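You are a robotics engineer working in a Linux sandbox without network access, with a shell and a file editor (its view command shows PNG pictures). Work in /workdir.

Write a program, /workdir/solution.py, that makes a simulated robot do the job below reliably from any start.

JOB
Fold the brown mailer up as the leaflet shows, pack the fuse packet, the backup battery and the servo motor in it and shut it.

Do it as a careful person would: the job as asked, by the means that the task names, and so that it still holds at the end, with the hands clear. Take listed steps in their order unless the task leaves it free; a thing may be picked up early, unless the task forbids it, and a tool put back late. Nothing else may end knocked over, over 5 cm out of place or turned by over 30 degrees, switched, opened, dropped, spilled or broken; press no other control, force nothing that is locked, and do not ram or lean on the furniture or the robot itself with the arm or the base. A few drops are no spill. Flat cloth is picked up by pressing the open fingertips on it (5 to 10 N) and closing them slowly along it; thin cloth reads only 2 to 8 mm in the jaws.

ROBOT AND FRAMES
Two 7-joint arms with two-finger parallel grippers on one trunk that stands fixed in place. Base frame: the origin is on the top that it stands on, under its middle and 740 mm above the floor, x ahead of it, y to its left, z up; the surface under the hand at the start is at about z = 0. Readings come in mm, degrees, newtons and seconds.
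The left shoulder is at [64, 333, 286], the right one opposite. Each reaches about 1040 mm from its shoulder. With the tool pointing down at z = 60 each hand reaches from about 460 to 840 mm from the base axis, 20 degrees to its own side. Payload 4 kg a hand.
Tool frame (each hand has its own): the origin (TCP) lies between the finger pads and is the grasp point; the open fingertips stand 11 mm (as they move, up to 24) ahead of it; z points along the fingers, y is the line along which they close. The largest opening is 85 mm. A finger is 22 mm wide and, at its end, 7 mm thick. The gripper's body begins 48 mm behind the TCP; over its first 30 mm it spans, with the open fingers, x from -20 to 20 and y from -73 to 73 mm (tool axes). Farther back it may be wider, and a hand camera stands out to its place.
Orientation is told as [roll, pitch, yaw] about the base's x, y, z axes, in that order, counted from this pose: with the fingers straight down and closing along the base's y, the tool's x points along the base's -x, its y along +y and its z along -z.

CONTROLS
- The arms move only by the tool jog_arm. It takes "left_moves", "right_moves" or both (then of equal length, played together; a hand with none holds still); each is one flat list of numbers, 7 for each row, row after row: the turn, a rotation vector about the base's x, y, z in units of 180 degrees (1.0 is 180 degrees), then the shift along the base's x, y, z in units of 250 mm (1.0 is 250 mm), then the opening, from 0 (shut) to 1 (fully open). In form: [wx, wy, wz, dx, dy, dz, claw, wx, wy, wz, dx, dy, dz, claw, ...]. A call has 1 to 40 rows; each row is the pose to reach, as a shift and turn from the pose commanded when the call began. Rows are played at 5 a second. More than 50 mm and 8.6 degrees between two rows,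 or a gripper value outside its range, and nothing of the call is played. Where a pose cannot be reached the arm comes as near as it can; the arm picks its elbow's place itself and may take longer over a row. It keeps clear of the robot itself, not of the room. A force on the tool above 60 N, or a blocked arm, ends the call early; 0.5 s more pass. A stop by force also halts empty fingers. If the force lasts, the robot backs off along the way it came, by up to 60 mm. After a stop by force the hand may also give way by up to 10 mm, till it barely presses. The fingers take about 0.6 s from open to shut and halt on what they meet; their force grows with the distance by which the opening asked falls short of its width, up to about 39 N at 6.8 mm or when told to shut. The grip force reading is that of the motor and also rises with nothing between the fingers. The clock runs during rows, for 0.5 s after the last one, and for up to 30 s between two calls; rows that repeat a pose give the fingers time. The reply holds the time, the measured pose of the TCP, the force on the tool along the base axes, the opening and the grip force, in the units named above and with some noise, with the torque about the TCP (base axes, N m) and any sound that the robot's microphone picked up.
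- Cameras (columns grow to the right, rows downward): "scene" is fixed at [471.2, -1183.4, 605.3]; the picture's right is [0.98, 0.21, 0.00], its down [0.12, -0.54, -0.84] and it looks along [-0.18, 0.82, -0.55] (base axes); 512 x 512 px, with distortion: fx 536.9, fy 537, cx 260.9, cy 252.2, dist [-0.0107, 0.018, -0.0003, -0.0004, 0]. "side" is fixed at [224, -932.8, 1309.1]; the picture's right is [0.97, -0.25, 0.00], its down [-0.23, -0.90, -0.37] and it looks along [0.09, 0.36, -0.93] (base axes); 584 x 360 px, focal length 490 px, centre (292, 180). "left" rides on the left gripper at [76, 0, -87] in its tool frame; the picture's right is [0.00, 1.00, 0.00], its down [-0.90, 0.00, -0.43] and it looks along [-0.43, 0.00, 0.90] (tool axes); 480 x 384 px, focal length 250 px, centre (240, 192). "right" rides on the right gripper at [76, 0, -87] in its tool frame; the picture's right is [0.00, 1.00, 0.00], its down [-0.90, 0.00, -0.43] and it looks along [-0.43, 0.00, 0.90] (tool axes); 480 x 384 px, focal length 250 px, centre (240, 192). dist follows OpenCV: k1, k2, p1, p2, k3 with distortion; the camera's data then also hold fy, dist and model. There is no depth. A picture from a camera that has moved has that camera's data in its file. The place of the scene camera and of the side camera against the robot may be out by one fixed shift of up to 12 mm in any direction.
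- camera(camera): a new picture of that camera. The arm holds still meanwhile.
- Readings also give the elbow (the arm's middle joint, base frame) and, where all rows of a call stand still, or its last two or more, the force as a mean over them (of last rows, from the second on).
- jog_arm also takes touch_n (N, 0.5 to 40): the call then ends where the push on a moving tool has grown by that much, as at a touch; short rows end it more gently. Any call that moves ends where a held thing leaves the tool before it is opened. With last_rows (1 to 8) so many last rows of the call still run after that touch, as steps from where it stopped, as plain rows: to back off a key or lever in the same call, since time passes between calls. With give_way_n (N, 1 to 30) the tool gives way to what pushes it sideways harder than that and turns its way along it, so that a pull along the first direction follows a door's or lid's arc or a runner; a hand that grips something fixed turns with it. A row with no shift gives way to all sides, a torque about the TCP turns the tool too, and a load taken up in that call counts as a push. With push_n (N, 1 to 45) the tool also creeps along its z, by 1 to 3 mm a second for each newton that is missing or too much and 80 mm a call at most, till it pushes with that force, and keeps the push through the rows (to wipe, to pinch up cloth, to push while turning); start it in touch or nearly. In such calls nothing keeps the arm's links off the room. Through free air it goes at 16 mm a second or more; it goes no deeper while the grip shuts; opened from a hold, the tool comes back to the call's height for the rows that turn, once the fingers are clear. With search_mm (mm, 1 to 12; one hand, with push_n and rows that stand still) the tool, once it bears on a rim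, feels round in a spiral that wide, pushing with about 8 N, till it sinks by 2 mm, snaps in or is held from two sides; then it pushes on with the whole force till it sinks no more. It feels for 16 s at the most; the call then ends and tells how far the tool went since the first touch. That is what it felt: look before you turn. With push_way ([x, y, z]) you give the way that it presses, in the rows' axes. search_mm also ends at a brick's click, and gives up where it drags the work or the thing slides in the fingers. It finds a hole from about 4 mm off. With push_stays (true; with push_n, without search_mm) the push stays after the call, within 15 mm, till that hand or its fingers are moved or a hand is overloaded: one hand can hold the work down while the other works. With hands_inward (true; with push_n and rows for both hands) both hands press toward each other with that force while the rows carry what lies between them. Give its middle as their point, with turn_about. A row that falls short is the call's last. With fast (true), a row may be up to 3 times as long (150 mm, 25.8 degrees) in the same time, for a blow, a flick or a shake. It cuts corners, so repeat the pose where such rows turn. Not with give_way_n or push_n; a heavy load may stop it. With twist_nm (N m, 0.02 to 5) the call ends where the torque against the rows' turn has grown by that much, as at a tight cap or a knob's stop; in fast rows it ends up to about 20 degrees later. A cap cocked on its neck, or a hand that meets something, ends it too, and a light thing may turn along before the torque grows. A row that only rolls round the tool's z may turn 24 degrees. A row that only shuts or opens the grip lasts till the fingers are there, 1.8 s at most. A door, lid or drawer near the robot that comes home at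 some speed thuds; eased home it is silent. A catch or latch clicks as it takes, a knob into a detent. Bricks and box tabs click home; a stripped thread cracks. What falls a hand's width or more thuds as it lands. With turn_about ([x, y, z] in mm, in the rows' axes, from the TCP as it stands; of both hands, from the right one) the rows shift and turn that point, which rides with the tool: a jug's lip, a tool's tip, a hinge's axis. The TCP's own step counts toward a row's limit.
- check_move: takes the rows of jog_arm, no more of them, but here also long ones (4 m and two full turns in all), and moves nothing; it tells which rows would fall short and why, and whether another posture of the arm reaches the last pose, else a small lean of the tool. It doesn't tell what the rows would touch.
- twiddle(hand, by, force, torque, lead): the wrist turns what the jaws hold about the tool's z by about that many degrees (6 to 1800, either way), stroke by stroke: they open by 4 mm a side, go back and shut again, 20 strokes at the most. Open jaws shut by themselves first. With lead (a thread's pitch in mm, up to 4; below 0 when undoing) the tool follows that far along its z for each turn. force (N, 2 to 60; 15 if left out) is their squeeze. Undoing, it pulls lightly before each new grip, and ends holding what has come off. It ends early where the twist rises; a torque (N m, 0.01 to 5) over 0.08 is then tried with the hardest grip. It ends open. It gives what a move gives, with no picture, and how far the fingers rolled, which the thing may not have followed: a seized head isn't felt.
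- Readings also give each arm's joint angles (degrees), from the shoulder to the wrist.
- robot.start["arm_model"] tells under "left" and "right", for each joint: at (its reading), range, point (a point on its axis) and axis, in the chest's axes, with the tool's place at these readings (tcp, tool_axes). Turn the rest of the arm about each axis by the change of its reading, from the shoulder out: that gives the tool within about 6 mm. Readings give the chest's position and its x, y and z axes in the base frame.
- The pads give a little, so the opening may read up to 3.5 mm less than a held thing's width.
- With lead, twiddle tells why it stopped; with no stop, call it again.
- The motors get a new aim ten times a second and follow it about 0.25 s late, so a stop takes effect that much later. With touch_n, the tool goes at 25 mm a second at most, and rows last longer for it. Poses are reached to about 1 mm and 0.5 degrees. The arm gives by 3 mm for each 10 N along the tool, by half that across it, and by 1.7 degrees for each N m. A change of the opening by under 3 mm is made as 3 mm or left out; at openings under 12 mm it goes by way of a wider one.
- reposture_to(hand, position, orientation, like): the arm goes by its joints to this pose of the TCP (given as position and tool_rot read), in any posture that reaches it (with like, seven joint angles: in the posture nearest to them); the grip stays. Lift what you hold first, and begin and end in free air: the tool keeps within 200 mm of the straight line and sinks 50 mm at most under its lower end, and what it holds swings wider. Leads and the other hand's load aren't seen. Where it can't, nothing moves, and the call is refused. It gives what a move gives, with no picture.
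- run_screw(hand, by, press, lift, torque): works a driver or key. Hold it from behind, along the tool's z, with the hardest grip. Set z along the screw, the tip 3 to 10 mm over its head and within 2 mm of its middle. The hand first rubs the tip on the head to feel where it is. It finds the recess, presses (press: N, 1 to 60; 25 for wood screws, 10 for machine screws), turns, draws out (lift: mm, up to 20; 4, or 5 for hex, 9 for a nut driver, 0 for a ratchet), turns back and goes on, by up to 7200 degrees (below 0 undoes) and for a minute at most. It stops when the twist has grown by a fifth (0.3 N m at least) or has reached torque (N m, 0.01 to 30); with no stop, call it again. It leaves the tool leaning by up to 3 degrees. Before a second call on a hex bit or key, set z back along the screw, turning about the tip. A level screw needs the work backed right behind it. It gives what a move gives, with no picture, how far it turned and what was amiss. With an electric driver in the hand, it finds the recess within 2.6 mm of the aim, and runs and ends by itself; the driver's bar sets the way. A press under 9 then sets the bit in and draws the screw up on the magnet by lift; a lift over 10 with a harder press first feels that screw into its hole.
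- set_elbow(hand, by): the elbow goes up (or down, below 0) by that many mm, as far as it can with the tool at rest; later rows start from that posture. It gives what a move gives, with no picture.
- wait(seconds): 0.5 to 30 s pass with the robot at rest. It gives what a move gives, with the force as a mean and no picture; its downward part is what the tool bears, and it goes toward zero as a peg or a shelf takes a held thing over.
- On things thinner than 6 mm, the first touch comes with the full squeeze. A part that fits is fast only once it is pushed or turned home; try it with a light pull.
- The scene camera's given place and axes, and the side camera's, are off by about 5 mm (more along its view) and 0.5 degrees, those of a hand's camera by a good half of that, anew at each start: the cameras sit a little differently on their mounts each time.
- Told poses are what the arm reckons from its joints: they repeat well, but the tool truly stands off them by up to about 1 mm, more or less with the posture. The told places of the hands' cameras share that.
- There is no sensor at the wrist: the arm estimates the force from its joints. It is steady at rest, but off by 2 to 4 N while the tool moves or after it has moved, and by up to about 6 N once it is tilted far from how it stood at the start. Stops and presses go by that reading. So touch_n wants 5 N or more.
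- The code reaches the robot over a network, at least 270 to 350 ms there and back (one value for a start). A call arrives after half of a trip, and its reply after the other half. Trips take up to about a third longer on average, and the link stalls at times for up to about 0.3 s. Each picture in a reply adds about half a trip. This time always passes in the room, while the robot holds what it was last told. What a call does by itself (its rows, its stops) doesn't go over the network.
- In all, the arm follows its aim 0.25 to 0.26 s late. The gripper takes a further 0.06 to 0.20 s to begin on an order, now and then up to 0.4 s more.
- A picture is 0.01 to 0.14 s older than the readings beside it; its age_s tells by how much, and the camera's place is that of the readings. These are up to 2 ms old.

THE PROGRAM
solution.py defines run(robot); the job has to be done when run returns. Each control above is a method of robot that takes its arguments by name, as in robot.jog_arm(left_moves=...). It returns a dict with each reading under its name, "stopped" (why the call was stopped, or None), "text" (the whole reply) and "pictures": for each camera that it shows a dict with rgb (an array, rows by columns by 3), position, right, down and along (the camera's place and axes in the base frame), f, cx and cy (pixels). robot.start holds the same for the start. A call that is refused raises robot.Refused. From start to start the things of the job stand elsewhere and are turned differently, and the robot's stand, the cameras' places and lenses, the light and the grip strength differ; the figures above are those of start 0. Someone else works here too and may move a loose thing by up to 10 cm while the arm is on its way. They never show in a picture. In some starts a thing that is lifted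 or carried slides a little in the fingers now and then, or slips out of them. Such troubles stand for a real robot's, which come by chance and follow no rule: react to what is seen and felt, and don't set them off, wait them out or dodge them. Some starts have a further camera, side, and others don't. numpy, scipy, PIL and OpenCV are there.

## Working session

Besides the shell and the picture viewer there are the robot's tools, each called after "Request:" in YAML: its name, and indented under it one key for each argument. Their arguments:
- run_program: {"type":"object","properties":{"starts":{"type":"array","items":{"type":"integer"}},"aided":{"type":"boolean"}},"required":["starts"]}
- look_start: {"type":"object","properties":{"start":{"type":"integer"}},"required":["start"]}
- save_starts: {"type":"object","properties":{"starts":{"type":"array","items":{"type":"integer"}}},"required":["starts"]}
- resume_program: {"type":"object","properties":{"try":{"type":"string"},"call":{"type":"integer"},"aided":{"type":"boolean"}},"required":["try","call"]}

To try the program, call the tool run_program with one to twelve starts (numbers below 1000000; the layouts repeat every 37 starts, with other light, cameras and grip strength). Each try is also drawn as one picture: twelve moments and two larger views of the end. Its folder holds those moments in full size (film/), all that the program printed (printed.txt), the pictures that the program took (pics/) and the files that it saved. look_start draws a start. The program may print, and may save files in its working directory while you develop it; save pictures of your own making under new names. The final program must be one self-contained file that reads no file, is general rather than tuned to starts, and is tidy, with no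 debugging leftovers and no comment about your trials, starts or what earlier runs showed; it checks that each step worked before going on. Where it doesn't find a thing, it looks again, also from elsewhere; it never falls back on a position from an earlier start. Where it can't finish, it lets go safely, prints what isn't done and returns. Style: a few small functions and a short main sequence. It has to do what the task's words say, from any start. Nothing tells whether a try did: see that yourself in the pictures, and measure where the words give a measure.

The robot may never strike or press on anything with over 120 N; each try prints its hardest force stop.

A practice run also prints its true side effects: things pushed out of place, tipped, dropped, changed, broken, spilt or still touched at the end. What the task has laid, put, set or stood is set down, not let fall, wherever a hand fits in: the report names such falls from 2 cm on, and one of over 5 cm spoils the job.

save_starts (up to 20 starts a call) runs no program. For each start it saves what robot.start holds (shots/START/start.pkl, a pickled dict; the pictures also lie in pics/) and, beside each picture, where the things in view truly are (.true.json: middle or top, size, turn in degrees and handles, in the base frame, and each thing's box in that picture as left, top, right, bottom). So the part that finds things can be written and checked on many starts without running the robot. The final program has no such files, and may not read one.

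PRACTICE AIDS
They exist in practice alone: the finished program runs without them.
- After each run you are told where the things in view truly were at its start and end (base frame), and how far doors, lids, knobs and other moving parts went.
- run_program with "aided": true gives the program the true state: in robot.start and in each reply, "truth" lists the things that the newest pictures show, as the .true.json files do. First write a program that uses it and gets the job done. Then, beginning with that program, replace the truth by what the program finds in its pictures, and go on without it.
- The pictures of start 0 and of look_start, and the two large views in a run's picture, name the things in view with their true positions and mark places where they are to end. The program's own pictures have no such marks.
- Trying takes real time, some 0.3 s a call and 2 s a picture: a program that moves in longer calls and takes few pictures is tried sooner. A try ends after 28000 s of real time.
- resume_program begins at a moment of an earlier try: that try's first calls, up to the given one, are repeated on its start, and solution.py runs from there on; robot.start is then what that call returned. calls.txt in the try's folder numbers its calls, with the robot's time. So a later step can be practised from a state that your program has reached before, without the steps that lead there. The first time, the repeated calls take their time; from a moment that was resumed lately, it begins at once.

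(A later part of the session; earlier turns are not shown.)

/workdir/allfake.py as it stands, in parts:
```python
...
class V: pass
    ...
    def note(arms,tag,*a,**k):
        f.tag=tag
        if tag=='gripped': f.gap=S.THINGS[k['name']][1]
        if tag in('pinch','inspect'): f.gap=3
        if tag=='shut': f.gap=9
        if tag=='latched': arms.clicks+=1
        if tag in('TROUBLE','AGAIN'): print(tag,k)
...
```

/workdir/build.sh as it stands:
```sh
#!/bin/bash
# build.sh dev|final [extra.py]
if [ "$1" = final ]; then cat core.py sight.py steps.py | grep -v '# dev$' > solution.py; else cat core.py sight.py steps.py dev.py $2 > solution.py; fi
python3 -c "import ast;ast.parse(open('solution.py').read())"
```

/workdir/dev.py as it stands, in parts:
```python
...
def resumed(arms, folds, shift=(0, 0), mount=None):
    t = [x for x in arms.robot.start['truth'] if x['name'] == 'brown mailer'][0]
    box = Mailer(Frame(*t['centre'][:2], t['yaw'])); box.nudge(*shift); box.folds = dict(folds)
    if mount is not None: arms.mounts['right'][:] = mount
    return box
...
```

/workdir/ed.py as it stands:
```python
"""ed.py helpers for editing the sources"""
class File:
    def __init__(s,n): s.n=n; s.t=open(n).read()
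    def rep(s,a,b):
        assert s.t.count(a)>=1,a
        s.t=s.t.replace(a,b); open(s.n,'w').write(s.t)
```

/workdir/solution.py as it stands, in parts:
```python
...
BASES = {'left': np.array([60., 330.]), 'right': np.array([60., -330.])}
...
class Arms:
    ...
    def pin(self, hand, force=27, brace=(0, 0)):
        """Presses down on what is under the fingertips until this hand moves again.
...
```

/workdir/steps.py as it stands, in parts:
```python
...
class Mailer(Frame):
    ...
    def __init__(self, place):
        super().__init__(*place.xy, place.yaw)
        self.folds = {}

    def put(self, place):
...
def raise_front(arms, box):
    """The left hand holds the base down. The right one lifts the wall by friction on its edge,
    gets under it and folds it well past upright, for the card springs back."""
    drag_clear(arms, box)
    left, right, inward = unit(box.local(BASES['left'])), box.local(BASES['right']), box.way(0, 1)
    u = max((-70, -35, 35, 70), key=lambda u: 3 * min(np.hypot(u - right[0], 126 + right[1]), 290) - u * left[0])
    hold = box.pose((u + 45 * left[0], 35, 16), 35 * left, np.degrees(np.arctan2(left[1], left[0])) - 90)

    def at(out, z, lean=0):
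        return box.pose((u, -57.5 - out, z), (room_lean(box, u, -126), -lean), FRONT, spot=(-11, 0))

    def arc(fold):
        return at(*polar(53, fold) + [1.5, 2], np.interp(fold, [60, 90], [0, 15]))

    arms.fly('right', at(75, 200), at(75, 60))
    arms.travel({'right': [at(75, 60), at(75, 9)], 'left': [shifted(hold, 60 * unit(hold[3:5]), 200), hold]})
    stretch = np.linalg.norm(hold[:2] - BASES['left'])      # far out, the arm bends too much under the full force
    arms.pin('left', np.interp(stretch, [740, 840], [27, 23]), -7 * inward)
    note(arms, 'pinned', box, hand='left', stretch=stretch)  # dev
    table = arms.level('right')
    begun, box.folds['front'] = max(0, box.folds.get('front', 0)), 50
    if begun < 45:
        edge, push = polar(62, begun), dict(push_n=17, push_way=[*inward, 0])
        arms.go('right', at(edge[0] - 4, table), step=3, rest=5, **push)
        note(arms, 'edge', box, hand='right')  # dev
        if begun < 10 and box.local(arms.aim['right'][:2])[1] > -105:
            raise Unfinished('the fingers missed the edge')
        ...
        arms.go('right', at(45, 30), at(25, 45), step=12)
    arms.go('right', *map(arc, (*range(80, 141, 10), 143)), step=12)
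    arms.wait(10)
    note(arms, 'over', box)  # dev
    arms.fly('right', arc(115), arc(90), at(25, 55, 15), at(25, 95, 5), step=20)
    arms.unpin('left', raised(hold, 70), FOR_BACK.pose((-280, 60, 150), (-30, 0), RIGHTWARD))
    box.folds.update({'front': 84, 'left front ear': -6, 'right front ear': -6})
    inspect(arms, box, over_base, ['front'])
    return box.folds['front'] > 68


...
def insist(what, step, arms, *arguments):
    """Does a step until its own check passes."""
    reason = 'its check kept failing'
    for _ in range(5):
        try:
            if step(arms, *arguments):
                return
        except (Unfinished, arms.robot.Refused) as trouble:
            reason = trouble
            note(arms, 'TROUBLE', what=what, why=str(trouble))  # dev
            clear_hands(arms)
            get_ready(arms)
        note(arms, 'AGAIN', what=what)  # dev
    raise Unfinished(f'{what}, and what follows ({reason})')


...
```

```bash
cd /workdir && python3 - <<'EOF'
from ed import File
s = File('steps.py')
s.rep("""    stretch = np.linalg.norm(hold[:2] - BASES['left'])      # far out, the arm bends too much under the full force
    arms.pin('left', np.interp(stretch, [740, 840], [27, 23]), -7 * inward)
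""", """    arms.pin('left', force, -7 * inward)
""")
s.rep("hand='left', stretch=stretch)  # dev", "hand='left', force=force)  # dev")
s.rep("""np.degrees(np.arctan2(left[1], left[0])) - 90)

    def at(out, z, lean=0):""", """np.degrees(np.arctan2(left[1], left[0])) - 90)
    # Stretched far out, the left arm bends under the full force, so it uses that only once the wall has got away.
    force = 27 if box.got_away else np.interp(np.linalg.norm(hold[:2] - BASES['left']), [740, 840], [27, 23])
    box.got_away = False

    def at(out, z, lean=0):""")
s.rep("""    return box.folds['front'] > 68""", """    box.got_away = box.folds['front'] < 45
    return box.folds['front'] > 68""")
s.rep("""        self.folds = {}
""", """        self.folds, self.got_away = {}, False
""")
s.rep("""    reason = 'its check kept failing'
    for _ in range(5):""", """    reason = 'its check kept failing'
    for _ in range(8):""")
EOF
./build.sh final && diff solution.py old/final4.py; cp solution.py old/final5.py; awk 'length>120' solution.py | wc -l
sed -n '74,82p' runs/111_start141/calls.txt | tr '\n' ';'
cat > x10.py <<'EOF'

def do_job(arms):
    box = resumed(arms, {'front': 3}); box.got_away = True
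    insist('raising the front wall', raise_front, arms, box)
    note(arms, 'done', box)
EOF
./build.sh dev x10.py
```

```text
491c491
<         self.folds, self.got_away = {}, False
---
>         self.folds = {}
829,831d828
<     # Stretched far out, the left arm bends under the full force, so it uses that only once the wall has got away.
<     force = 27 if box.got_away else np.interp(np.linalg.norm(hold[:2] - BASES['left']), [740, 840], [27, 23])
<     box.got_away = False
841c838,839
<     arms.pin('left', force, -7 * inward)
---
>     stretch = np.linalg.norm(hold[:2] - BASES['left'])      # far out, the arm bends too much under the full force
>     arms.pin('left', np.interp(stretch, [740, 840], [27, 23]), -7 * inward)
859d856
<     box.got_away = box.folds['front'] < 45
1202c1199
<     for _ in range(8):
---
>     for _ in range(5):
0
74 173.0 s wait;75 175.8 s jog_arm;76 180.3 s jog_arm;77 183.8 s jog_arm;78 184.1 s camera;79 185.6 s jog_arm;80 186.0 s camera;81 190.7 s jog_arm;82 195.4 s jog_arm;
```

Request:
resume_program:
  try: "111_start141"
  call: 78
  aided: true

```text
start 141: the program ran to its end; ended at 252 s after 27 calls; force stops 1, the hardest at 60 N; side effects: none; picture: runs/112_start141/film.png
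truly, at the start (base frame, mm): brown mailer middle [275.0, -420.0, 2.0], turned -44.0 degrees; fuse packet middle [561.0, -419.0, 9.0], turned -88.0 degrees; brown mailer inside top [278.0, -417.0, 3.0], turned -44.0 degrees; backup battery middle [469.0, -638.0, 9.0], turned 5.0 degrees; servo motor middle [595.0, -505.0, 9.0], turned 75.0 degrees; leaflet middle [573.0, -132.0, 133.0], turned -49.0 degrees; brown mailer tuck flap middle [455.0, -232.0, 2.0], turned to -0.0 degrees (shut 90.0, open 0.0); brown mailer right back ear middle [423.0, -440.0, 2.0], turned to 0.0 degrees (shut 90.0, open 0.0); brown mailer right wall top middle [394.0, -534.0, 2.0], turned to 0.0 degrees (shut 90.0, open 0.0); brown mailer right outer wall middle [369.0, -510.0, 2.0], turned to -0.0 degrees (shut 90.0, open 0.0); brown mailer right inner wall middle [419.0, -558.0, 2.0], turned to 0.0 degrees (shut 90.0, open 0.0); brown mailer left lid wing middle [317.0, -216.0, 2.0], turned to 0.0 degrees (shut 90.0, open 0.0); brown mailer right lid wing middle [477.0, -368.0, 2.0], turned to 0.0 degrees (shut 90.0, open 0.0); brown mailer lid middle [397.0, -292.0, 2.0], turned to -0.0 degrees (shut 90.0, open 0.0); brown mailer right front ear middle [302.0, -567.0, 2.0], turned to -0.0 degrees (shut 90.0, open 0.0); brown mailer back wall middle [337.0, -356.0, 2.0], turned to -0.0 degrees (shut 90.0, open 0.0)
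truly, at the end (base frame, mm): brown mailer middle [285.0, -418.0, 2.0], turned -37.0 degrees; fuse packet middle [558.0, -575.0, 9.0], turned -134.0 degrees; brown mailer inside top [288.0, -415.0, 3.0], turned -37.0 degrees; backup battery middle [483.0, -649.0, 9.0], turned 45.0 degrees; servo motor middle [613.0, -515.0, 9.0], turned 46.0 degrees; pink cloth middle [146.0, -24.0, 17.0], its own corners [[87.0, -79.0, 1.0], [165.0, -61.0, 1.0], [229.0, 74.0, 1.0], [116.0, 59.0, 6.0]], 26% lying open; brown mailer right front ear middle [341.0, -542.0, 31.0], turned to -11.5 degrees (shut 90.0, open 0.0); brown mailer front wall middle [249.0, -465.0, 33.0], turned to 86.6 degrees (shut 90.0, open 0.0); brown mailer right outer wall middle [389.0, -497.0, 2.0], turned to 0.1 degrees (shut 90.0, open 0.0); brown mailer right wall top middle [416.0, -518.0, 2.0], turned to -0.1 degrees (shut 90.0, open 0.0); brown mailer right inner wall middle [443.0, -539.0, 2.0], turned to -0.1 degrees (shut 90.0, open 0.0); brown mailer right back ear middle [434.0, -422.0, 2.0], turned to 0.5 degrees (shut 90.0, open 0.0); blue cloth middle [-11.0, -152.0, 23.0], its own corners [[-11.0, -145.0, 1.0], [40.0, -192.0, 1.0], [78.0, -187.0, 3.0], [-72.0, -102.0, 16.0]], 18% lying open; brown mailer back wall middle [340.0, -347.0, 2.0], turned to 0.0 degrees (shut 90.0, open 0.0); brown mailer left lid wing middle [306.0, -210.0, 2.0], turned to 0.4 degrees (shut 90.0, open 0.0); brown mailer right lid wing middle [481.0, -345.0, 2.0], turned to 0.1 degrees (shut 90.0, open 0.0)
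truly, parts that move: brown mailer tuck flap turns from 90 (shut) to 0 (open) degrees: -0 at the start, -0 to -0 on the way, -0 at the end; brown mailer right back ear turns from 90 (shut) to 0 (open) degrees: 0 at the start, 0 to 0.5 on the way, 0.5 at the end; brown mailer right wall top turns from 90 (shut) to 0 (open) degrees: 0 at the start, -0.1 to 0 on the way, -0.1 at the end; brown mailer right outer wall turns from 90 (shut) to 0 (open) degrees: -0 at the start, -0 to 0.2 on the way, 0.1 at the end; brown mailer right inner wall turns from 90 (shut) to 0 (open) degrees: 0 at the start, -0.1 to 0 on the way, -0.1 at the end; brown mailer left lid wing turns from 90 (shut) to 0 (open) degrees: 0 at the start, 0 to 0.4 on the way, 0.4 at the end; brown mailer right lid wing turns from 90 (shut) to 0 (open) degrees: 0 at the start, 0 to 0.1 on the way, 0.1 at the end; brown mailer lid turns from 90 (shut) to 0 (open) degrees: -0 at the start, -0.1 to -0 on the way, -0 at the end
```

```bash
cd /workdir && cut -c1-210 runs/112_start141/log.txt
```

```text
#2 t185 inspect err[ 1.7 -1.9  0.2] share=0.86 front=6.31 | 
#6 t200 pinned err[ 3.6 -4.2  0.2] force=27 |  | l [34 33  4] F[-6  8 27] gap 0.0 J3 1
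#8 t205 edge err[ 4.6 -0.8  1.2]  |  | r [  75 -119    0] F[  7 -15   0] gap 0.0 J3 4 o[35 35  4]
#9 t210 lifted err[ 4.6 -0.8  1.2]  | front=53 | r [ 74 -95  51] F[  5 -13   7] gap 0.0 J3 8
#11 t223 over err[ 5.3 -1.6  2.2]  | front=146 LFE=-26 RFE=-26
#15 t235 inspect err[ 1.5 -1.8  0.7] share=0.81 front=84.2 | front=87 RFE=-12
#15 t235 done err[ 1.5 -1.8  0.7]  | front=87 RFE=-12
end
```

```bash
cd /workdir && ./build.sh final && cmp solution.py old/final5.py && echo final5 && grep -c -E "open\(|pickle|# dev|note\(|truth" solution.py
```

```text
final5
0
```

Request:
run_program:
  starts: [153,154,155,156,158,162,163,165,178,186,197,212]

```text
start 153: the program ran to its end; ended at 721 s after 301 calls; force stops 0; side effects: none; picture: runs/113_start153/film.png
truly, at the start (base frame, mm): brown mailer middle [290.0, -469.0, 2.0], turned -39.0 degrees; fuse packet middle [549.0, -520.0, 9.0], turned 60.0 degrees; brown mailer inside top [292.0, -466.0, 3.0], turned -39.0 degrees; backup battery middle [409.0, -695.0, 9.0], turned 66.0 degrees; servo motor middle [500.0, -623.0, 9.0], turned 22.0 degrees; leaflet middle [569.0, -144.0, 133.0], turned -42.0 degrees; brown mailer front wall middle [234.0, -539.0, 2.0], turned to 0.0 degrees (shut 90.0, open 0.0); brown mailer right front ear middle [329.0, -613.0, 2.0], turned to -0.0 degrees (shut 90.0, open 0.0); brown mailer tuck flap middle [452.0, -266.0, 2.0], turned to -0.0 degrees (shut 90.0, open 0.0); brown mailer left front ear middle [141.0, -463.0, 2.0], turned to -0.0 degrees (shut 90.0, open 0.0); brown mailer right outer wall middle [391.0, -550.0, 2.0], turned to -0.0 degrees (shut 90.0, open 0.0); brown mailer right wall top middle [418.0, -572.0, 2.0], turned to 0.0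 degrees (shut 90.0, open 0.0); brown mailer left outer wall middle [188.0, -388.0, 2.0], turned to -0.0 degrees (shut 90.0, open 0.0); brown mailer left lid wing middle [314.0, -262.0, 2.0], turned to 0.0 degrees (shut 90.0, open 0.0); brown mailer right inner wall middle [445.0, -593.0, 2.0], turned to 0.0 degrees (shut 90.0, open 0.0); brown mailer left wall top middle [161.0, -366.0, 2.0], turned to 0.0 degrees (shut 90.0, open 0.0)
truly, at the end (base frame, mm): brown mailer middle [406.0, -303.0, 2.0], turned -49.0 degrees; fuse packet middle [370.0, -263.0, 12.0], turned 41.0 degrees; brown mailer inside top [409.0, -300.0, 3.0], turned -49.0 degrees; backup battery middle [443.0, -342.0, 12.0], turned 42.0 degrees; servo motor middle [398.0, -307.0, 12.0], turned 42.0 degrees; pink cloth middle [146.0, -24.0, 17.0], its own corners [[87.0, -79.0, 1.0], [165.0, -61.0, 1.0], [229.0, 74.0, 1.0], [116.0, 59.0, 6.0]], 26% lying open; brown mailer right wall top middle [469.0, -375.0, 65.0], turned to 84.8 degrees (shut 90.0, open 0.0); brown mailer right front ear middle [445.0, -396.0, 32.0], turned to 89.5 degrees (shut 90.0, open 0.0); brown mailer right lid wing middle [463.0, -367.0, 39.0], turned to 93.8 degrees (shut 90.0, open 0.0); brown mailer lid middle [407.0, -303.0, 62.0], turned to 91.2 degrees (shut 90.0, open 0.0); brown mailer right inner wall middle [467.0, -372.0, 34.0], turned to 94.6 degrees (shut 90.0, open 0.0); brown mailer right outer wall middle [471.0, -377.0, 33.0], turned to 89.6 degrees (shut 90.0, open 0.0); brown mailer front wall middle [363.0, -341.0, 33.0], turned to 89.2 degrees (shut 90.0, open 0.0); brown mailer tuck flap middle [365.0, -339.0, 32.0], turned to 88.4 degrees (shut 90.0, open 0.0); brown mailer left wall top middle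 [344.0, -231.0, 64.0], turned to 91.2 degrees (shut 90.0, open 0.0); brown mailer right back ear middle [493.0, -354.0, 31.0], turned to 89.5 degrees (shut 90.0, open 0.0)
truly, parts that move: brown mailer front wall turns from 90 (shut) to 0 (open) degrees: 0 at the start, 0 to 141.4 on the way, 89.2 at the end; brown mailer right front ear turns from 90 (shut) to 0 (open) degrees: -0 at the start, -13.4 to 149.4 on the way, 89.5 at the end; brown mailer tuck flap turns from 90 (shut) to 0 (open) degrees: -0 at the start, -0 to 115.8 on the way, 88.4 at the end; brown mailer left front ear turns from 90 (shut) to 0 (open) degrees: -0 at the start, -13.4 to 151.6 on the way, 89.8 at the end; brown mailer right outer wall turns from 90 (shut) to 0 (open) degrees: -0 at the start, -0 to 90.4 on the way, 89.6 at the end; brown mailer right wall top turns from 90 (shut) to 0 (open) degrees: 0 at the start, -1.1 to 86.6 on the way, 84.8 at the end; brown mailer left outer wall turns from 90 (shut) to 0 (open) degrees: -0 at the start, -0.1 to 90.5 on the way, 90.3 at the end; brown mailer left lid wing turns from 90 (shut) to 0 (open) degrees: 0 at the start, -8.7 to 172 on the way, 98 at the end

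start 154: the program ran to its end; ended at 758 s after 320 calls; force stops 0; side effects: none; picture: runs/113_start154/film.png
truly, at the start (base frame, mm): brown mailer middle [333.0, -456.0, 2.0], turned -7.0 degrees; fuse packet middle [598.0, -399.0, 9.0], turned 108.0 degrees; brown mailer inside top [333.0, -453.0, 3.0], turned -7.0 degrees; backup battery middle [468.0, -615.0, 9.0], turned 35.0 degrees; servo motor middle [371.0, -680.0, 9.0], turned 15.0 degrees; leaflet middle [596.0, -141.0, 133.0], turned -43.0 degrees; brown mailer right front ear middle [442.0, -558.0, 2.0], turned to -0.0 degrees (shut 90.0, open 0.0); brown mailer right wall top middle [497.0, -476.0, 2.0], turned to 0.0 degrees (shut 90.0, open 0.0); brown mailer right inner wall middle [531.0, -480.0, 2.0], turned to 0.0 degrees (shut 90.0, open 0.0); brown mailer right outer wall middle [462.0, -472.0, 2.0], turned to -0.0 degrees (shut 90.0, open 0.0); brown mailer front wall middle [322.0, -545.0, 2.0], turned to 0.0 degrees (shut 90.0, open 0.0); brown mailer right back ear middle [463.0, -384.0, 2.0], turned to 0.0 degrees (shut 90.0, open 0.0); model arm hand middle [820.0, -682.0, 270.0], turned to -0.0 degrees (shut -15.0, open 90.0); model arm forearm middle [820.0, -670.0, 213.0], turned to -0.0 degrees (shut -15.0, open 95.0); brown mailer back wall middle [343.0, -368.0, 2.0], turned to -0.0 degrees (shut 90.0, open 0.0); model arm upper link middle [820.0, -660.0, 129.0], turned to -0.0 degrees (shut -15.0, open 55.0)
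truly, at the end (base frame, mm): brown mailer middle [412.0, -303.0, 2.0], turned -49.0 degrees; fuse packet middle [375.0, -262.0, 12.0], turned 40.0 degrees; brown mailer inside top [415.0, -300.0, 3.0], turned -49.0 degrees; backup battery middle [444.0, -343.0, 12.0], turned 41.0 degrees; servo motor middle [402.0, -307.0, 12.0], turned 41.0 degrees; pink cloth middle [146.0, -24.0, 17.0], its own corners [[87.0, -79.0, 1.0], [165.0, -61.0, 1.0], [229.0, 74.0, 1.0], [116.0, 59.0, 6.0]], 26% lying open; brown mailer right wall top middle [475.0, -375.0, 65.0], turned to 88.1 degrees (shut 90.0, open 0.0); brown mailer right front ear middle [450.0, -396.0, 32.0], turned to 89.5 degrees (shut 90.0, open 0.0); brown mailer right lid wing middle [469.0, -367.0, 39.0], turned to 93.5 degrees (shut 90.0, open 0.0); brown mailer lid middle [413.0, -303.0, 62.0], turned to 91.1 degrees (shut 90.0, open 0.0); brown mailer right outer wall middle [477.0, -378.0, 33.0], turned to 89.6 degrees (shut 90.0, open 0.0); brown mailer right inner wall middle [472.0, -372.0, 34.0], turned to 91.3 degrees (shut 90.0, open 0.0); brown mailer front wall middle [369.0, -341.0, 33.0], turned to 89.2 degrees (shut 90.0, open 0.0); brown mailer tuck flap middle [371.0, -339.0, 32.0], turned to 88.4 degrees (shut 90.0, open 0.0); brown mailer left wall top middle [350.0, -231.0, 65.0], turned to 87.2 degrees (shut 90.0, open 0.0); brown mailer right back ear middle [498.0, -355.0, 31.0], turned to 89.5 degrees (shut 90.0, open 0.0)
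truly, parts that move: brown mailer right front ear turns from 90 (shut) to 0 (open) degrees: -0 at the start, -30.4 to 152.3 on the way, 89.5 at the end; brown mailer right wall top turns from 90 (shut) to 0 (open) degrees: 0 at the start, -2.4 to 89.9 on the way, 88.1 at the end; brown mailer right inner wall turns from 90 (shut) to 0 (open) degrees: 0 at the start, 0 to 127.9 on the way, 91.3 at the end; brown mailer right outer wall turns from 90 (shut) to 0 (open) degrees: -0 at the start, -0.6 to 90.4 on the way, 89.6 at the end; brown mailer front wall turns from 90 (shut) to 0 (open) degrees: 0 at the start, 0 to 147.7 on the way, 89.2 at the end; brown mailer right back ear turns from 90 (shut) to 0 (open) degrees: 0 at the start, -36.2 to 147.5 on the way, 89.5 at the end; model arm hand turns from -15 (shut) to 90 (open) degrees: -0 at the start, -0 to -0 on the way, -0 at the end; model arm forearm turns from -15 (shut) to 95 (open) degrees: -0 at the start, -0 to -0 on the way, -0 at the end

start 155: the program ran to its end; ended at 741 s after 303 calls; force stops 0; side effects: none; picture: runs/113_start155/film.png
truly, at the start (base frame, mm): brown mailer middle [287.0, -407.0, 2.0], turned -14.0 degrees; fuse packet middle [589.0, -367.0, 9.0], turned -142.0 degrees; brown mailer inside top [288.0, -403.0, 3.0], turned -14.0 degrees; backup battery middle [448.0, -605.0, 9.0], turned -85.0 degrees; servo motor middle [533.0, -546.0, 9.0], turned 15.0 degrees; leaflet middle [505.0, -83.0, 133.0], turned -42.0 degrees; brown mailer right front ear middle [382.0, -521.0, 2.0], turned to -0.0 degrees (shut 90.0, open 0.0); brown mailer right inner wall middle [480.0, -455.0, 2.0], turned to 0.0 degrees (shut 90.0, open 0.0); brown mailer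 right wall top middle [447.0, -447.0, 2.0], turned to 0.0 degrees (shut 90.0, open 0.0); brown mailer right outer wall middle [413.0, -438.0, 2.0], turned to -0.0 degrees (shut 90.0, open 0.0); brown mailer front wall middle [265.0, -493.0, 2.0], turned to 0.0 degrees (shut 90.0, open 0.0); model arm hand middle [820.0, -682.0, 270.0], turned to -0.0 degrees (shut -15.0, open 90.0); brown mailer right back ear middle [425.0, -351.0, 2.0], turned to 0.0 degrees (shut 90.0, open 0.0); model arm forearm middle [820.0, -670.0, 213.0], turned to -0.0 degrees (shut -15.0, open 95.0); brown mailer tuck flap middle [349.0, -155.0, 2.0], turned to -0.0 degrees (shut 90.0, open 0.0); model arm upper link middle [820.0, -660.0, 129.0], turned to -0.0 degrees (shut -15.0, open 55.0)
truly, at the end (base frame, mm): brown mailer middle [403.0, -303.0, 2.0], turned -49.0 degrees; fuse packet middle [368.0, -264.0, 12.0], turned -139.0 degrees; brown mailer inside top [406.0, -301.0, 3.0], turned -49.0 degrees; backup battery middle [440.0, -343.0, 12.0], turned -138.0 degrees; servo motor middle [395.0, -308.0, 12.0], turned 41.0 degrees; pink cloth middle [146.0, -24.0, 17.0], its own corners [[87.0, -79.0, 1.0], [165.0, -61.0, 1.0], [229.0, 74.0, 1.0], [116.0, 59.0, 6.0]], 26% lying open; brown mailer right wall top middle [466.0, -375.0, 65.0], turned to 83.9 degrees (shut 90.0, open 0.0); brown mailer right front ear middle [441.0, -396.0, 32.0], turned to 89.5 degrees (shut 90.0, open 0.0); brown mailer right lid wing middle [460.0, -367.0, 39.0], turned to 92.8 degrees (shut 90.0, open 0.0); brown mailer right inner wall middle [463.0, -372.0, 34.0], turned to 95.4 degrees (shut 90.0, open 0.0); brown mailer right outer wall middle [468.0, -377.0, 33.0], turned to 89.6 degrees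 (shut 90.0, open 0.0); brown mailer lid middle [403.0, -303.0, 62.0], turned to 91.2 degrees (shut 90.0, open 0.0); brown mailer front wall middle [359.0, -341.0, 33.0], turned to 89.2 degrees (shut 90.0, open 0.0); brown mailer tuck flap middle [362.0, -339.0, 32.0], turned to 88.4 degrees (shut 90.0, open 0.0); brown mailer left wall top middle [340.0, -232.0, 64.0], turned to 92.1 degrees (shut 90.0, open 0.0); brown mailer right back ear middle [489.0, -354.0, 31.0], turned to 89.5 degrees (shut 90.0, open 0.0)
truly, parts that move: brown mailer right front ear turns from 90 (shut) to 0 (open) degrees: -0 at the start, -23.4 to 151.1 on the way, 89.5 at the end; brown mailer right inner wall turns from 90 (shut) to 0 (open) degrees: 0 at the start, 0 to 125.9 on the way, 95.4 at the end; brown mailer right wall top turns from 90 (shut) to 0 (open) degrees: 0 at the start, 0 to 85.5 on the way, 83.9 at the end; brown mailer right outer wall turns from 90 (shut) to 0 (open) degrees: -0 at the start, -0 to 90.4 on the way, 89.6 at the end; brown mailer front wall turns from 90 (shut) to 0 (open) degrees: 0 at the start, 0 to 144.9 on the way, 89.2 at the end; model arm hand turns from -15 (shut) to 90 (open) degrees: -0 at the start, -0 to -0 on the way, -0 at the end; brown mailer right back ear turns from 90 (shut) to 0 (open) degrees: 0 at the start, -37.6 to 144.4 on the way, 89.5 at the end; model arm forearm turns from -15 (shut) to 95 (open) degrees: -0 at the start, -0 to -0 on the way, -0 at the end

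start 156: the program ran to its end; ended at 736 s after 314 calls; force stops 0; side effects: none; picture: runs/113_start156/film.png
truly, at the start (base frame, mm): brown mailer middle [239.0, -465.0, 2.0], turned -50.0 degrees; fuse packet middle [456.0, -642.0, 9.0], turned -134.0 degrees; brown mailer inside top [242.0, -462.0, 3.0], turned -50.0 degrees; backup battery middle [614.0, -422.0, 9.0], turned 25.0 degrees; servo motor middle [533.0, -493.0, 9.0], turned -96.0 degrees; brown mailer right inner wall middle [366.0, -618.0, 2.0], turned to 0.0 degrees (shut 90.0, open 0.0); brown mailer right wall top middle [344.0, -592.0, 2.0], turned to 0.0 degrees (shut 90.0, open 0.0); brown mailer right back ear middle [383.0, -502.0, 2.0], turned to 0.0 degrees (shut 90.0, open 0.0); brown mailer right outer wall middle [322.0, -565.0, 2.0], turned to -0.0 degrees (shut 90.0, open 0.0); brown mailer right lid wing middle [446.0, -437.0, 2.0], turned to 0.0 degrees (shut 90.0, open 0.0); brown mailer right front ear middle [248.0, -614.0, 2.0], turned to -0.0 degrees (shut 90.0, open 0.0); brown mailer back wall middle [308.0, -408.0, 2.0], turned to -0.0 degrees (shut 90.0, open 0.0); brown mailer lid middle [375.0, -352.0, 2.0], turned to -0.0 degrees (shut 90.0, open 0.0); model arm hand middle [820.0, -681.0, 270.0], turned to -0.0 degrees (shut -15.0, open 90.0); model arm forearm middle [820.0, -670.0, 213.0], turned to -0.0 degrees (shut -15.0, open 95.0); model arm upper link middle [820.0, -660.0, 129.0], turned to -0.0 degrees (shut -15.0, open 55.0)
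truly, at the end (base frame, mm): brown mailer middle [420.0, -297.0, 2.0], turned -48.0 degrees; fuse packet middle [382.0, -259.0, 12.0], turned -137.0 degrees; brown mailer inside top [423.0, -295.0, 3.0], turned -48.0 degrees; backup battery middle [457.0, -334.0, 12.0], turned 42.0 degrees; servo motor middle [427.0, -294.0, 12.0], turned -138.0 degrees; pink cloth middle [146.0, -24.0, 17.0], its own corners [[87.0, -79.0, 1.0], [165.0, -61.0, 1.0], [229.0, 74.0, 1.0], [116.0, 59.0, 6.0]], 26% lying open; brown mailer right wall top middle [485.0, -368.0, 65.0], turned to 87.5 degrees (shut 90.0, open 0.0); brown mailer right front ear middle [461.0, -390.0, 32.0], turned to 89.5 degrees (shut 90.0, open 0.0); brown mailer right lid wing middle [478.0, -360.0, 39.0], turned to 94.6 degrees (shut 90.0, open 0.0); brown mailer front wall middle [378.0, -336.0, 33.0], turned to 89.2 degrees (shut 90.0, open 0.0); brown mailer lid middle [421.0, -297.0, 62.0], turned to 91.1 degrees (shut 90.0, open 0.0); brown mailer tuck flap middle [380.0, -334.0, 32.0], turned to 88.5 degrees (shut 90.0, open 0.0); brown mailer right outer wall middle [487.0, -370.0, 33.0], turned to 89.6 degrees (shut 90.0, open 0.0); brown mailer right inner wall middle [482.0, -365.0, 34.0], turned to 91.9 degrees (shut 90.0, open 0.0); brown mailer left wall top middle [356.0, -227.0, 64.0], turned to 92.4 degrees (shut 90.0, open 0.0); blue cloth middle [-11.0, -152.0, 23.0], its own corners [[-11.0, -145.0, 1.0], [40.0, -192.0, 1.0], [78.0, -187.0, 3.0], [-72.0, -102.0, 16.0]], 18% lying open
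truly, parts that move: brown mailer right inner wall turns from 90 (shut) to 0 (open) degrees: 0 at the start, 0 to 126.6 on the way, 91.9 at the end; brown mailer right wall top turns from 90 (shut) to 0 (open) degrees: 0 at the start, -2.4 to 89.3 on the way, 87.5 at the end; brown mailer right back ear turns from 90 (shut) to 0 (open) degrees: 0 at the start, -40.2 to 146.4 on the way, 89.5 at the end; brown mailer right outer wall turns from 90 (shut) to 0 (open) degrees: -0 at the start, -0 to 90.4 on the way, 89.6 at the end; brown mailer right lid wing turns from 90 (shut) to 0 (open) degrees: 0 at the start, -0.5 to 169.3 on the way, 94.6 at the end; brown mailer right front ear turns from 90 (shut) to 0 (open) degrees: -0 at the start, -16.8 to 151.7 on the way, 89.5 at the end; brown mailer back wall turns from 90 (shut) to 0 (open) degrees: -0 at the start, -0 to 151.2 on the way, 91.2 at the end; brown mailer lid turns from 90 (shut) to 0 (open) degrees: -0 at the start, -11 to 91.2 on the way, 91.1 at the end

start 158: the program ran to its end; ended at 768 s after 325 calls; force stops 0; side effects: none; picture: runs/113_start158/film.png
truly, at the start (base frame, mm): brown mailer middle [251.0, -466.0, 2.0], turned -28.0 degrees; fuse packet middle [499.0, -439.0, 9.0], turned 71.0 degrees; brown mailer inside top [253.0, -462.0, 3.0], turned -28.0 degrees; backup battery middle [648.0, -387.0, 9.0], turned 158.0 degrees; servo motor middle [553.0, -514.0, 9.0], turned -109.0 degrees; leaflet middle [546.0, -113.0, 133.0], turned -42.0 degrees; brown mailer tuck flap middle [374.0, -236.0, 2.0], turned to -0.0 degrees (shut 90.0, open 0.0); brown mailer right back ear middle [399.0, -445.0, 2.0], turned to 0.0 degrees (shut 90.0, open 0.0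); brown mailer right outer wall middle [366.0, -527.0, 2.0], turned to -0.0 degrees (shut 90.0, open 0.0); brown mailer right wall top middle [397.0, -543.0, 2.0], turned to 0.0 degrees (shut 90.0, open 0.0); brown mailer right inner wall middle [427.0, -559.0, 2.0], turned to 0.0 degrees (shut 90.0, open 0.0); brown mailer right lid wing middle [432.0, -362.0, 2.0], turned to 0.0 degrees (shut 90.0, open 0.0); brown mailer back wall middle [293.0, -387.0, 2.0], turned to -0.0 degrees (shut 90.0, open 0.0); brown mailer right front ear middle [317.0, -600.0, 2.0], turned to -0.0 degrees (shut 90.0, open 0.0); brown mailer lid middle [334.0, -310.0, 2.0], turned to -0.0 degrees (shut 90.0, open 0.0); brown mailer front wall middle [210.0, -544.0, 2.0], turned to 0.0 degrees (shut 90.0, open 0.0)
truly, at the end (base frame, mm): brown mailer middle [413.0, -301.0, 2.0], turned -50.0 degrees; fuse packet middle [379.0, -261.0, 12.0], turned 41.0 degrees; brown mailer inside top [416.0, -299.0, 3.0], turned -50.0 degrees; servo motor middle [423.0, -299.0, 12.0], turned -140.0 degrees; pink cloth middle [146.0, -24.0, 17.0], its own corners [[87.0, -79.0, 1.0], [165.0, -61.0, 1.0], [229.0, 74.0, 1.0], [116.0, 59.0, 6.0]], 26% lying open; brown mailer right wall top middle [475.0, -374.0, 65.0], turned to 87.6 degrees (shut 90.0, open 0.0); brown mailer right front ear middle [450.0, -395.0, 32.0], turned to 89.5 degrees (shut 90.0, open 0.0); brown mailer right lid wing middle [469.0, -366.0, 39.0], turned to 94.3 degrees (shut 90.0, open 0.0); brown mailer lid middle [413.0, -301.0, 62.0], turned to 91.2 degrees (shut 90.0, open 0.0); brown mailer right outer wall middle [477.0, -376.0, 33.0], turned to 89.6 degrees (shut 90.0, open 0.0); brown mailer right inner wall middle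 [472.0, -371.0, 34.0], turned to 91.7 degrees (shut 90.0, open 0.0); brown mailer front wall middle [369.0, -339.0, 33.0], turned to 89.2 degrees (shut 90.0, open 0.0); brown mailer tuck flap middle [371.0, -337.0, 32.0], turned to 88.4 degrees (shut 90.0, open 0.0); brown mailer left wall top middle [351.0, -229.0, 64.0], turned to 92.6 degrees (shut 90.0, open 0.0); brown mailer right back ear middle [498.0, -353.0, 31.0], turned to 89.5 degrees (shut 90.0, open 0.0); blue cloth middle [-11.0, -152.0, 23.0], its own corners [[-11.0, -145.0, 1.0], [40.0, -192.0, 1.0], [78.0, -187.0, 3.0], [-72.0, -102.0, 16.0]], 18% lying open
truly, parts that move: brown mailer tuck flap turns from 90 (shut) to 0 (open) degrees: -0 at the start, -0 to 115.9 on the way, 88.4 at the end; brown mailer right back ear turns from 90 (shut) to 0 (open) degrees: 0 at the start, -33.3 to 144.5 on the way, 89.5 at the end; brown mailer right outer wall turns from 90 (shut) to 0 (open) degrees: -0 at the start, -0 to 90.5 on the way, 89.6 at the end; brown mailer right wall top turns from 90 (shut) to 0 (open) degrees: 0 at the start, -0.1 to 89.6 on the way, 87.6 at the end; brown mailer right inner wall turns from 90 (shut) to 0 (open) degrees: 0 at the start, 0 to 125.8 on the way, 91.7 at the end; brown mailer right lid wing turns from 90 (shut) to 0 (open) degrees: 0 at the start, -0.8 to 169.1 on the way, 94.3 at the end; brown mailer back wall turns from 90 (shut) to 0 (open) degrees: -0 at the start, -0 to 149.5 on the way, 91.2 at the end; brown mailer right front ear turns from 90 (shut) to 0 (open) degrees: -0 at the start, -17.6 to 150.4 on the way, 89.5 at the end

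start 162: the program ran to its end; ended at 774 s after 318 calls; force stops 0; side effects: none; picture: runs/113_start162/film.png
truly, at the start (base frame, mm): brown mailer middle [242.0, -384.0, 2.0], turned -37.0 degrees; fuse packet middle [429.0, -658.0, 9.0], turned 7.0 degrees; brown mailer inside top [245.0, -381.0, 3.0], turned -37.0 degrees; backup battery middle [511.0, -369.0, 9.0], turned -111.0 degrees; servo motor middle [329.0, -632.0, 9.0], turned -10.0 degrees; brown mailer right inner wall middle [401.0, -504.0, 2.0], turned to 0.0 degrees (shut 90.0, open 0.0); brown mailer tuck flap middle [400.0, -176.0, 2.0], turned to -0.0 degrees (shut 90.0, open 0.0); leaflet middle [585.0, -159.0, 133.0], turned -47.0 degrees; brown mailer right wall top middle [374.0, -483.0, 2.0], turned to 0.0 degrees (shut 90.0, open 0.0); brown mailer right outer wall middle [346.0, -462.0, 2.0], turned to -0.0 degrees (shut 90.0, open 0.0); brown mailer left lid wing middle [261.0, -176.0, 2.0], turned to 0.0 degrees (shut 90.0, open 0.0); brown mailer right front ear middle [285.0, -526.0, 2.0], turned to -0.0 degrees (shut 90.0, open 0.0); pink cloth middle [146.0, -24.0, 17.0], its own corners [[87.0, -79.0, 1.0], [165.0, -61.0, 1.0], [229.0, 74.0, 1.0], [116.0, 59.0, 6.0]], 26% lying open; brown mailer lid middle [349.0, -243.0, 2.0], turned to -0.0 degrees (shut 90.0, open 0.0); brown mailer right back ear middle [391.0, -387.0, 2.0], turned to 0.0 degrees (shut 90.0, open 0.0); brown mailer left back ear middle [199.0, -241.0, 2.0], turned to 0.0 degrees (shut 90.0, open 0.0)
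truly, at the end (base frame, mm): brown mailer middle [405.0, -303.0, 2.0], turned -49.0 degrees; fuse packet middle [371.0, -263.0, 12.0], turned 42.0 degrees; brown mailer inside top [408.0, -301.0, 3.0], turned -49.0 degrees; backup battery middle [443.0, -341.0, 12.0], turned -139.0 degrees; servo motor middle [413.0, -301.0, 12.0], turned -139.0 degrees; pink cloth middle [146.0, -24.0, 17.0], its own corners [[87.0, -79.0, 1.0], [165.0, -61.0, 1.0], [229.0, 74.0, 1.0], [116.0, 59.0, 6.0]], 26% lying open; brown mailer right wall top middle [468.0, -375.0, 65.0], turned to 88.9 degrees (shut 90.0, open 0.0); brown mailer right front ear middle [444.0, -396.0, 32.0], turned to 89.5 degrees (shut 90.0, open 0.0); brown mailer right lid wing middle [462.0, -367.0, 39.0], turned to 94.1 degrees (shut 90.0, open 0.0); brown mailer lid middle [405.0, -303.0, 62.0], turned to 91.2 degrees (shut 90.0, open 0.0); brown mailer right outer wall middle [470.0, -377.0, 33.0], turned to 89.6 degrees (shut 90.0, open 0.0); brown mailer right inner wall middle [465.0, -372.0, 34.0], turned to 90.4 degrees (shut 90.0, open 0.0); brown mailer front wall middle [362.0, -341.0, 33.0], turned to 89.2 degrees (shut 90.0, open 0.0); brown mailer tuck flap middle [364.0, -339.0, 32.0], turned to 88.4 degrees (shut 90.0, open 0.0); brown mailer left wall top middle [342.0, -232.0, 64.0], turned to 91.9 degrees (shut 90.0, open 0.0); brown mailer right back ear middle [491.0, -354.0, 31.0], turned to 89.5 degrees (shut 90.0, open 0.0)
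truly, parts that move: brown mailer right inner wall turns from 90 (shut) to 0 (open) degrees: 0 at the start, 0 to 127.4 on the way, 90.4 at the end; brown mailer tuck flap turns from 90 (shut) to 0 (open) degrees: -0 at the start, -0 to 115.8 on the way, 88.4 at the end; brown mailer right wall top turns from 90 (shut) to 0 (open) degrees: 0 at the start, -0.3 to 90.8 on the way, 88.9 at the end; brown mailer right outer wall turns from 90 (shut) to 0 (open) degrees: -0 at the start, -0 to 90.4 on the way, 89.6 at the end; brown mailer left lid wing turns from 90 (shut) to 0 (open) degrees: 0 at the start, -8.3 to 171.2 on the way, 97.5 at the end; brown mailer right front ear turns from 90 (shut) to 0 (open) degrees: -0 at the start, -15.2 to 148.1 on the way, 89.5 at the end; brown mailer lid turns from 90 (shut) to 0 (open) degrees: -0 at the start, -11.5 to 91.2 on the way, 91.2 at the end; brown mailer right back ear turns from 90 (shut) to 0 (open) degrees: 0 at the start, -37.7 to 146.5 on the way, 89.5 at the end

start 163: the program ran to its end; ended at 729 s after 305 calls; force stops 0; side effects: none; picture: runs/113_start163/film.png
truly, at the start (base frame, mm): brown mailer middle [276.0, -402.0, 2.0], turned -35.0 degrees; fuse packet middle [561.0, -392.0, 9.0], turned 49.0 degrees; brown mailer inside top [278.0, -398.0, 3.0], turned -35.0 degrees; backup battery middle [567.0, -521.0, 9.0], turned -160.0 degrees; servo motor middle [456.0, -636.0, 9.0], turned 7.0 degrees; leaflet middle [630.0, -192.0, 133.0], turned -47.0 degrees; brown mailer right inner wall middle [440.0, -515.0, 2.0], turned to 0.0 degrees (shut 90.0, open 0.0); brown mailer right wall top middle [412.0, -496.0, 2.0], turned to 0.0 degrees (shut 90.0, open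 0.0); brown mailer right outer wall middle [383.0, -476.0, 2.0], turned to -0.0 degrees (shut 90.0, open 0.0); brown mailer right front ear middle [325.0, -542.0, 2.0], turned to -0.0 degrees (shut 90.0, open 0.0); brown mailer right back ear middle [425.0, -398.0, 2.0], turned to 0.0 degrees (shut 90.0, open 0.0); brown mailer tuck flap middle [425.0, -188.0, 2.0], turned to -0.0 degrees (shut 90.0, open 0.0); brown mailer right lid wing middle [468.0, -319.0, 2.0], turned to 0.0 degrees (shut 90.0, open 0.0); brown mailer lid middle [377.0, -257.0, 2.0], turned to -0.0 degrees (shut 90.0, open 0.0); brown mailer front wall middle [225.0, -474.0, 2.0], turned to 0.0 degrees (shut 90.0, open 0.0); model arm upper link middle [820.0, -660.0, 129.0], turned to -0.0 degrees (shut -15.0, open 55.0)
truly, at the end (base frame, mm): brown mailer middle [412.0, -301.0, 2.0], turned -49.0 degrees; fuse packet middle [375.0, -261.0, 12.0], turned 41.0 degrees; brown mailer inside top [415.0, -298.0, 3.0], turned -49.0 degrees; backup battery middle [447.0, -338.0, 12.0], turned -139.0 degrees; servo motor middle [402.0, -305.0, 12.0], turned 41.0 degrees; pink cloth middle [146.0, -24.0, 17.0], its own corners [[87.0, -79.0, 1.0], [165.0, -61.0, 1.0], [229.0, 74.0, 1.0], [116.0, 59.0, 6.0]], 26% lying open; brown mailer right wall top middle [475.0, -372.0, 65.0], turned to 87.0 degrees (shut 90.0, open 0.0); brown mailer right front ear middle [450.0, -393.0, 32.0], turned to 89.5 degrees (shut 90.0, open 0.0); brown mailer right lid wing middle [468.0, -364.0, 39.0], turned to 94.9 degrees (shut 90.0, open 0.0); brown mailer lid middle [412.0, -300.0, 62.0], turned to 91.1 degrees (shut 90.0, open 0.0); brown mailer right outer wall middle [477.0, -375.0, 33.0], turned to 89.6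 degrees (shut 90.0, open 0.0); brown mailer right inner wall middle [472.0, -369.0, 34.0], turned to 92.3 degrees (shut 90.0, open 0.0); brown mailer front wall middle [368.0, -339.0, 33.0], turned to 89.2 degrees (shut 90.0, open 0.0); brown mailer tuck flap middle [371.0, -337.0, 32.0], turned to 88.4 degrees (shut 90.0, open 0.0); brown mailer left wall top middle [349.0, -229.0, 64.0], turned to 92.7 degrees (shut 90.0, open 0.0); brown mailer right back ear middle [498.0, -351.0, 31.0], turned to 89.5 degrees (shut 90.0, open 0.0)
truly, parts that move: brown mailer right inner wall turns from 90 (shut) to 0 (open) degrees: 0 at the start, 0 to 124 on the way, 92.3 at the end; brown mailer right wall top turns from 90 (shut) to 0 (open) degrees: 0 at the start, -1.6 to 88.6 on the way, 87 at the end; brown mailer right outer wall turns from 90 (shut) to 0 (open) degrees: -0 at the start, -0 to 90.5 on the way, 89.6 at the end; brown mailer right front ear turns from 90 (shut) to 0 (open) degrees: -0 at the start, -14.2 to 152.6 on the way, 89.5 at the end; brown mailer right back ear turns from 90 (shut) to 0 (open) degrees: 0 at the start, -31.5 to 144.8 on the way, 89.5 at the end; brown mailer tuck flap turns from 90 (shut) to 0 (open) degrees: -0 at the start, -0 to 115.8 on the way, 88.4 at the end; brown mailer right lid wing turns from 90 (shut) to 0 (open) degrees: 0 at the start, -1 to 170.6 on the way, 94.9 at the end; brown mailer lid turns from 90 (shut) to 0 (open) degrees: -0 at the start, -10.9 to 91.2 on the way, 91.1 at the end

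start 165: the program ran to its end; ended at 743 s after 305 calls; force stops 0; side effects: none; picture: runs/113_start165/film.png
truly, at the start (base frame, mm): brown mailer middle [399.0, -441.0, 2.0], turned 44.0 degrees; fuse packet middle [547.0, -599.0, 9.0], turned -3.0 degrees; brown mailer inside top [396.0, -438.0, 3.0], turned 44.0 degrees; backup battery middle [648.0, -528.0, 9.0], turned 83.0 degrees; servo motor middle [577.0, -487.0, 9.0], turned 109.0 degrees; leaflet middle [547.0, -81.0, 133.0], turned -44.0 degrees; brown mailer front wall middle [461.0, -504.0, 2.0], turned to 0.0 degrees (shut 90.0, open 0.0); brown mailer right front ear middle [546.0, -419.0, 2.0], turned to -0.0 degrees (shut 90.0, open 0.0); brown mailer left front ear middle [374.0, -588.0, 2.0], turned to -0.0 degrees (shut 90.0, open 0.0); model arm hand middle [820.0, -682.0, 270.0], turned to -0.0 degrees (shut -15.0, open 90.0); brown mailer right lid wing middle [354.0, -237.0, 2.0], turned to 0.0 degrees (shut 90.0, open 0.0); model arm forearm middle [820.0, -670.0, 213.0], turned to -0.0 degrees (shut -15.0, open 95.0); brown mailer right outer wall middle [492.0, -350.0, 2.0], turned to -0.0 degrees (shut 90.0, open 0.0); brown mailer left outer wall middle [306.0, -532.0, 2.0], turned to -0.0 degrees (shut 90.0, open 0.0); brown mailer right back ear middle [424.0, -294.0, 2.0], turned to 0.0 degrees (shut 90.0, open 0.0); brown mailer right wall top middle [517.0, -326.0, 2.0], turned to 0.0 degrees (shut 90.0, open 0.0)
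truly, at the end (base frame, mm): brown mailer middle [409.0, -300.0, 2.0], turned -47.0 degrees; fuse packet middle [371.0, -263.0, 12.0], turned 44.0 degrees; brown mailer inside top [412.0, -298.0, 3.0], turned -47.0 degrees; backup battery middle [446.0, -338.0, 12.0], turned 44.0 degrees; servo motor middle [401.0, -307.0, 12.0], turned 44.0 degrees; pink cloth middle [146.0, -24.0, 17.0], its own corners [[87.0, -79.0, 1.0], [165.0, -61.0, 1.0], [229.0, 74.0, 1.0], [116.0, 59.0, 6.0]], 26% lying open; brown mailer right wall top middle [474.0, -370.0, 65.0], turned to 88.1 degrees (shut 90.0, open 0.0); brown mailer right front ear middle [451.0, -392.0, 32.0], turned to 89.5 degrees (shut 90.0, open 0.0); brown mailer right lid wing middle [468.0, -362.0, 39.0], turned to 93.0 degrees (shut 90.0, open 0.0); brown mailer lid middle [409.0, -300.0, 62.0], turned to 91.1 degrees (shut 90.0, open 0.0); brown mailer front wall middle [367.0, -340.0, 33.0], turned to 89.2 degrees (shut 90.0, open 0.0); brown mailer right outer wall middle [477.0, -372.0, 33.0], turned to 89.6 degrees (shut 90.0, open 0.0); brown mailer right inner wall middle [472.0, -367.0, 34.0], turned to 91.2 degrees (shut 90.0, open 0.0); brown mailer tuck flap middle [369.0, -338.0, 32.0], turned to 88.5 degrees (shut 90.0, open 0.0); brown mailer left wall top middle [343.0, -231.0, 64.0], turned to 93.2 degrees (shut 90.0, open 0.0); brown mailer right back ear middle [497.0, -348.0, 31.0], turned to 89.5 degrees (shut 90.0, open 0.0)
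truly, parts that move: brown mailer front wall turns from 90 (shut) to 0 (open) degrees: 0 at the start, 0 to 147.1 on the way, 89.2 at the end; brown mailer right front ear turns from 90 (shut) to 0 (open) degrees: -0 at the start, -27.9 to 152.1 on the way, 89.5 at the end; brown mailer left front ear turns from 90 (shut) to 0 (open) degrees: -0 at the start, -27.9 to 151.8 on the way, 90 at the end; model arm hand turns from -15 (shut) to 90 (open) degrees: -0 at the start, -0 to -0 on the way, -0 at the end; brown mailer right lid wing turns from 90 (shut) to 0 (open) degrees: 0 at the start, -0.9 to 169.4 on the way, 93 at the end; model arm forearm turns from -15 (shut) to 95 (open) degrees: -0 at the start, -0 to -0 on the way, -0 at the end; brown mailer right outer wall turns from 90 (shut) to 0 (open) degrees: -0 at the start, -0 to 90.4 on the way, 89.6 at the end; brown mailer left outer wall turns from 90 (shut) to 0 (open) degrees: -0 at the start, -0.1 to 90.5 on the way, 90.4 at the end

start 178: the program ran to its end; ended at 767 s after 303 calls; force stops 0; side effects: none; picture: runs/113_start178/film.png
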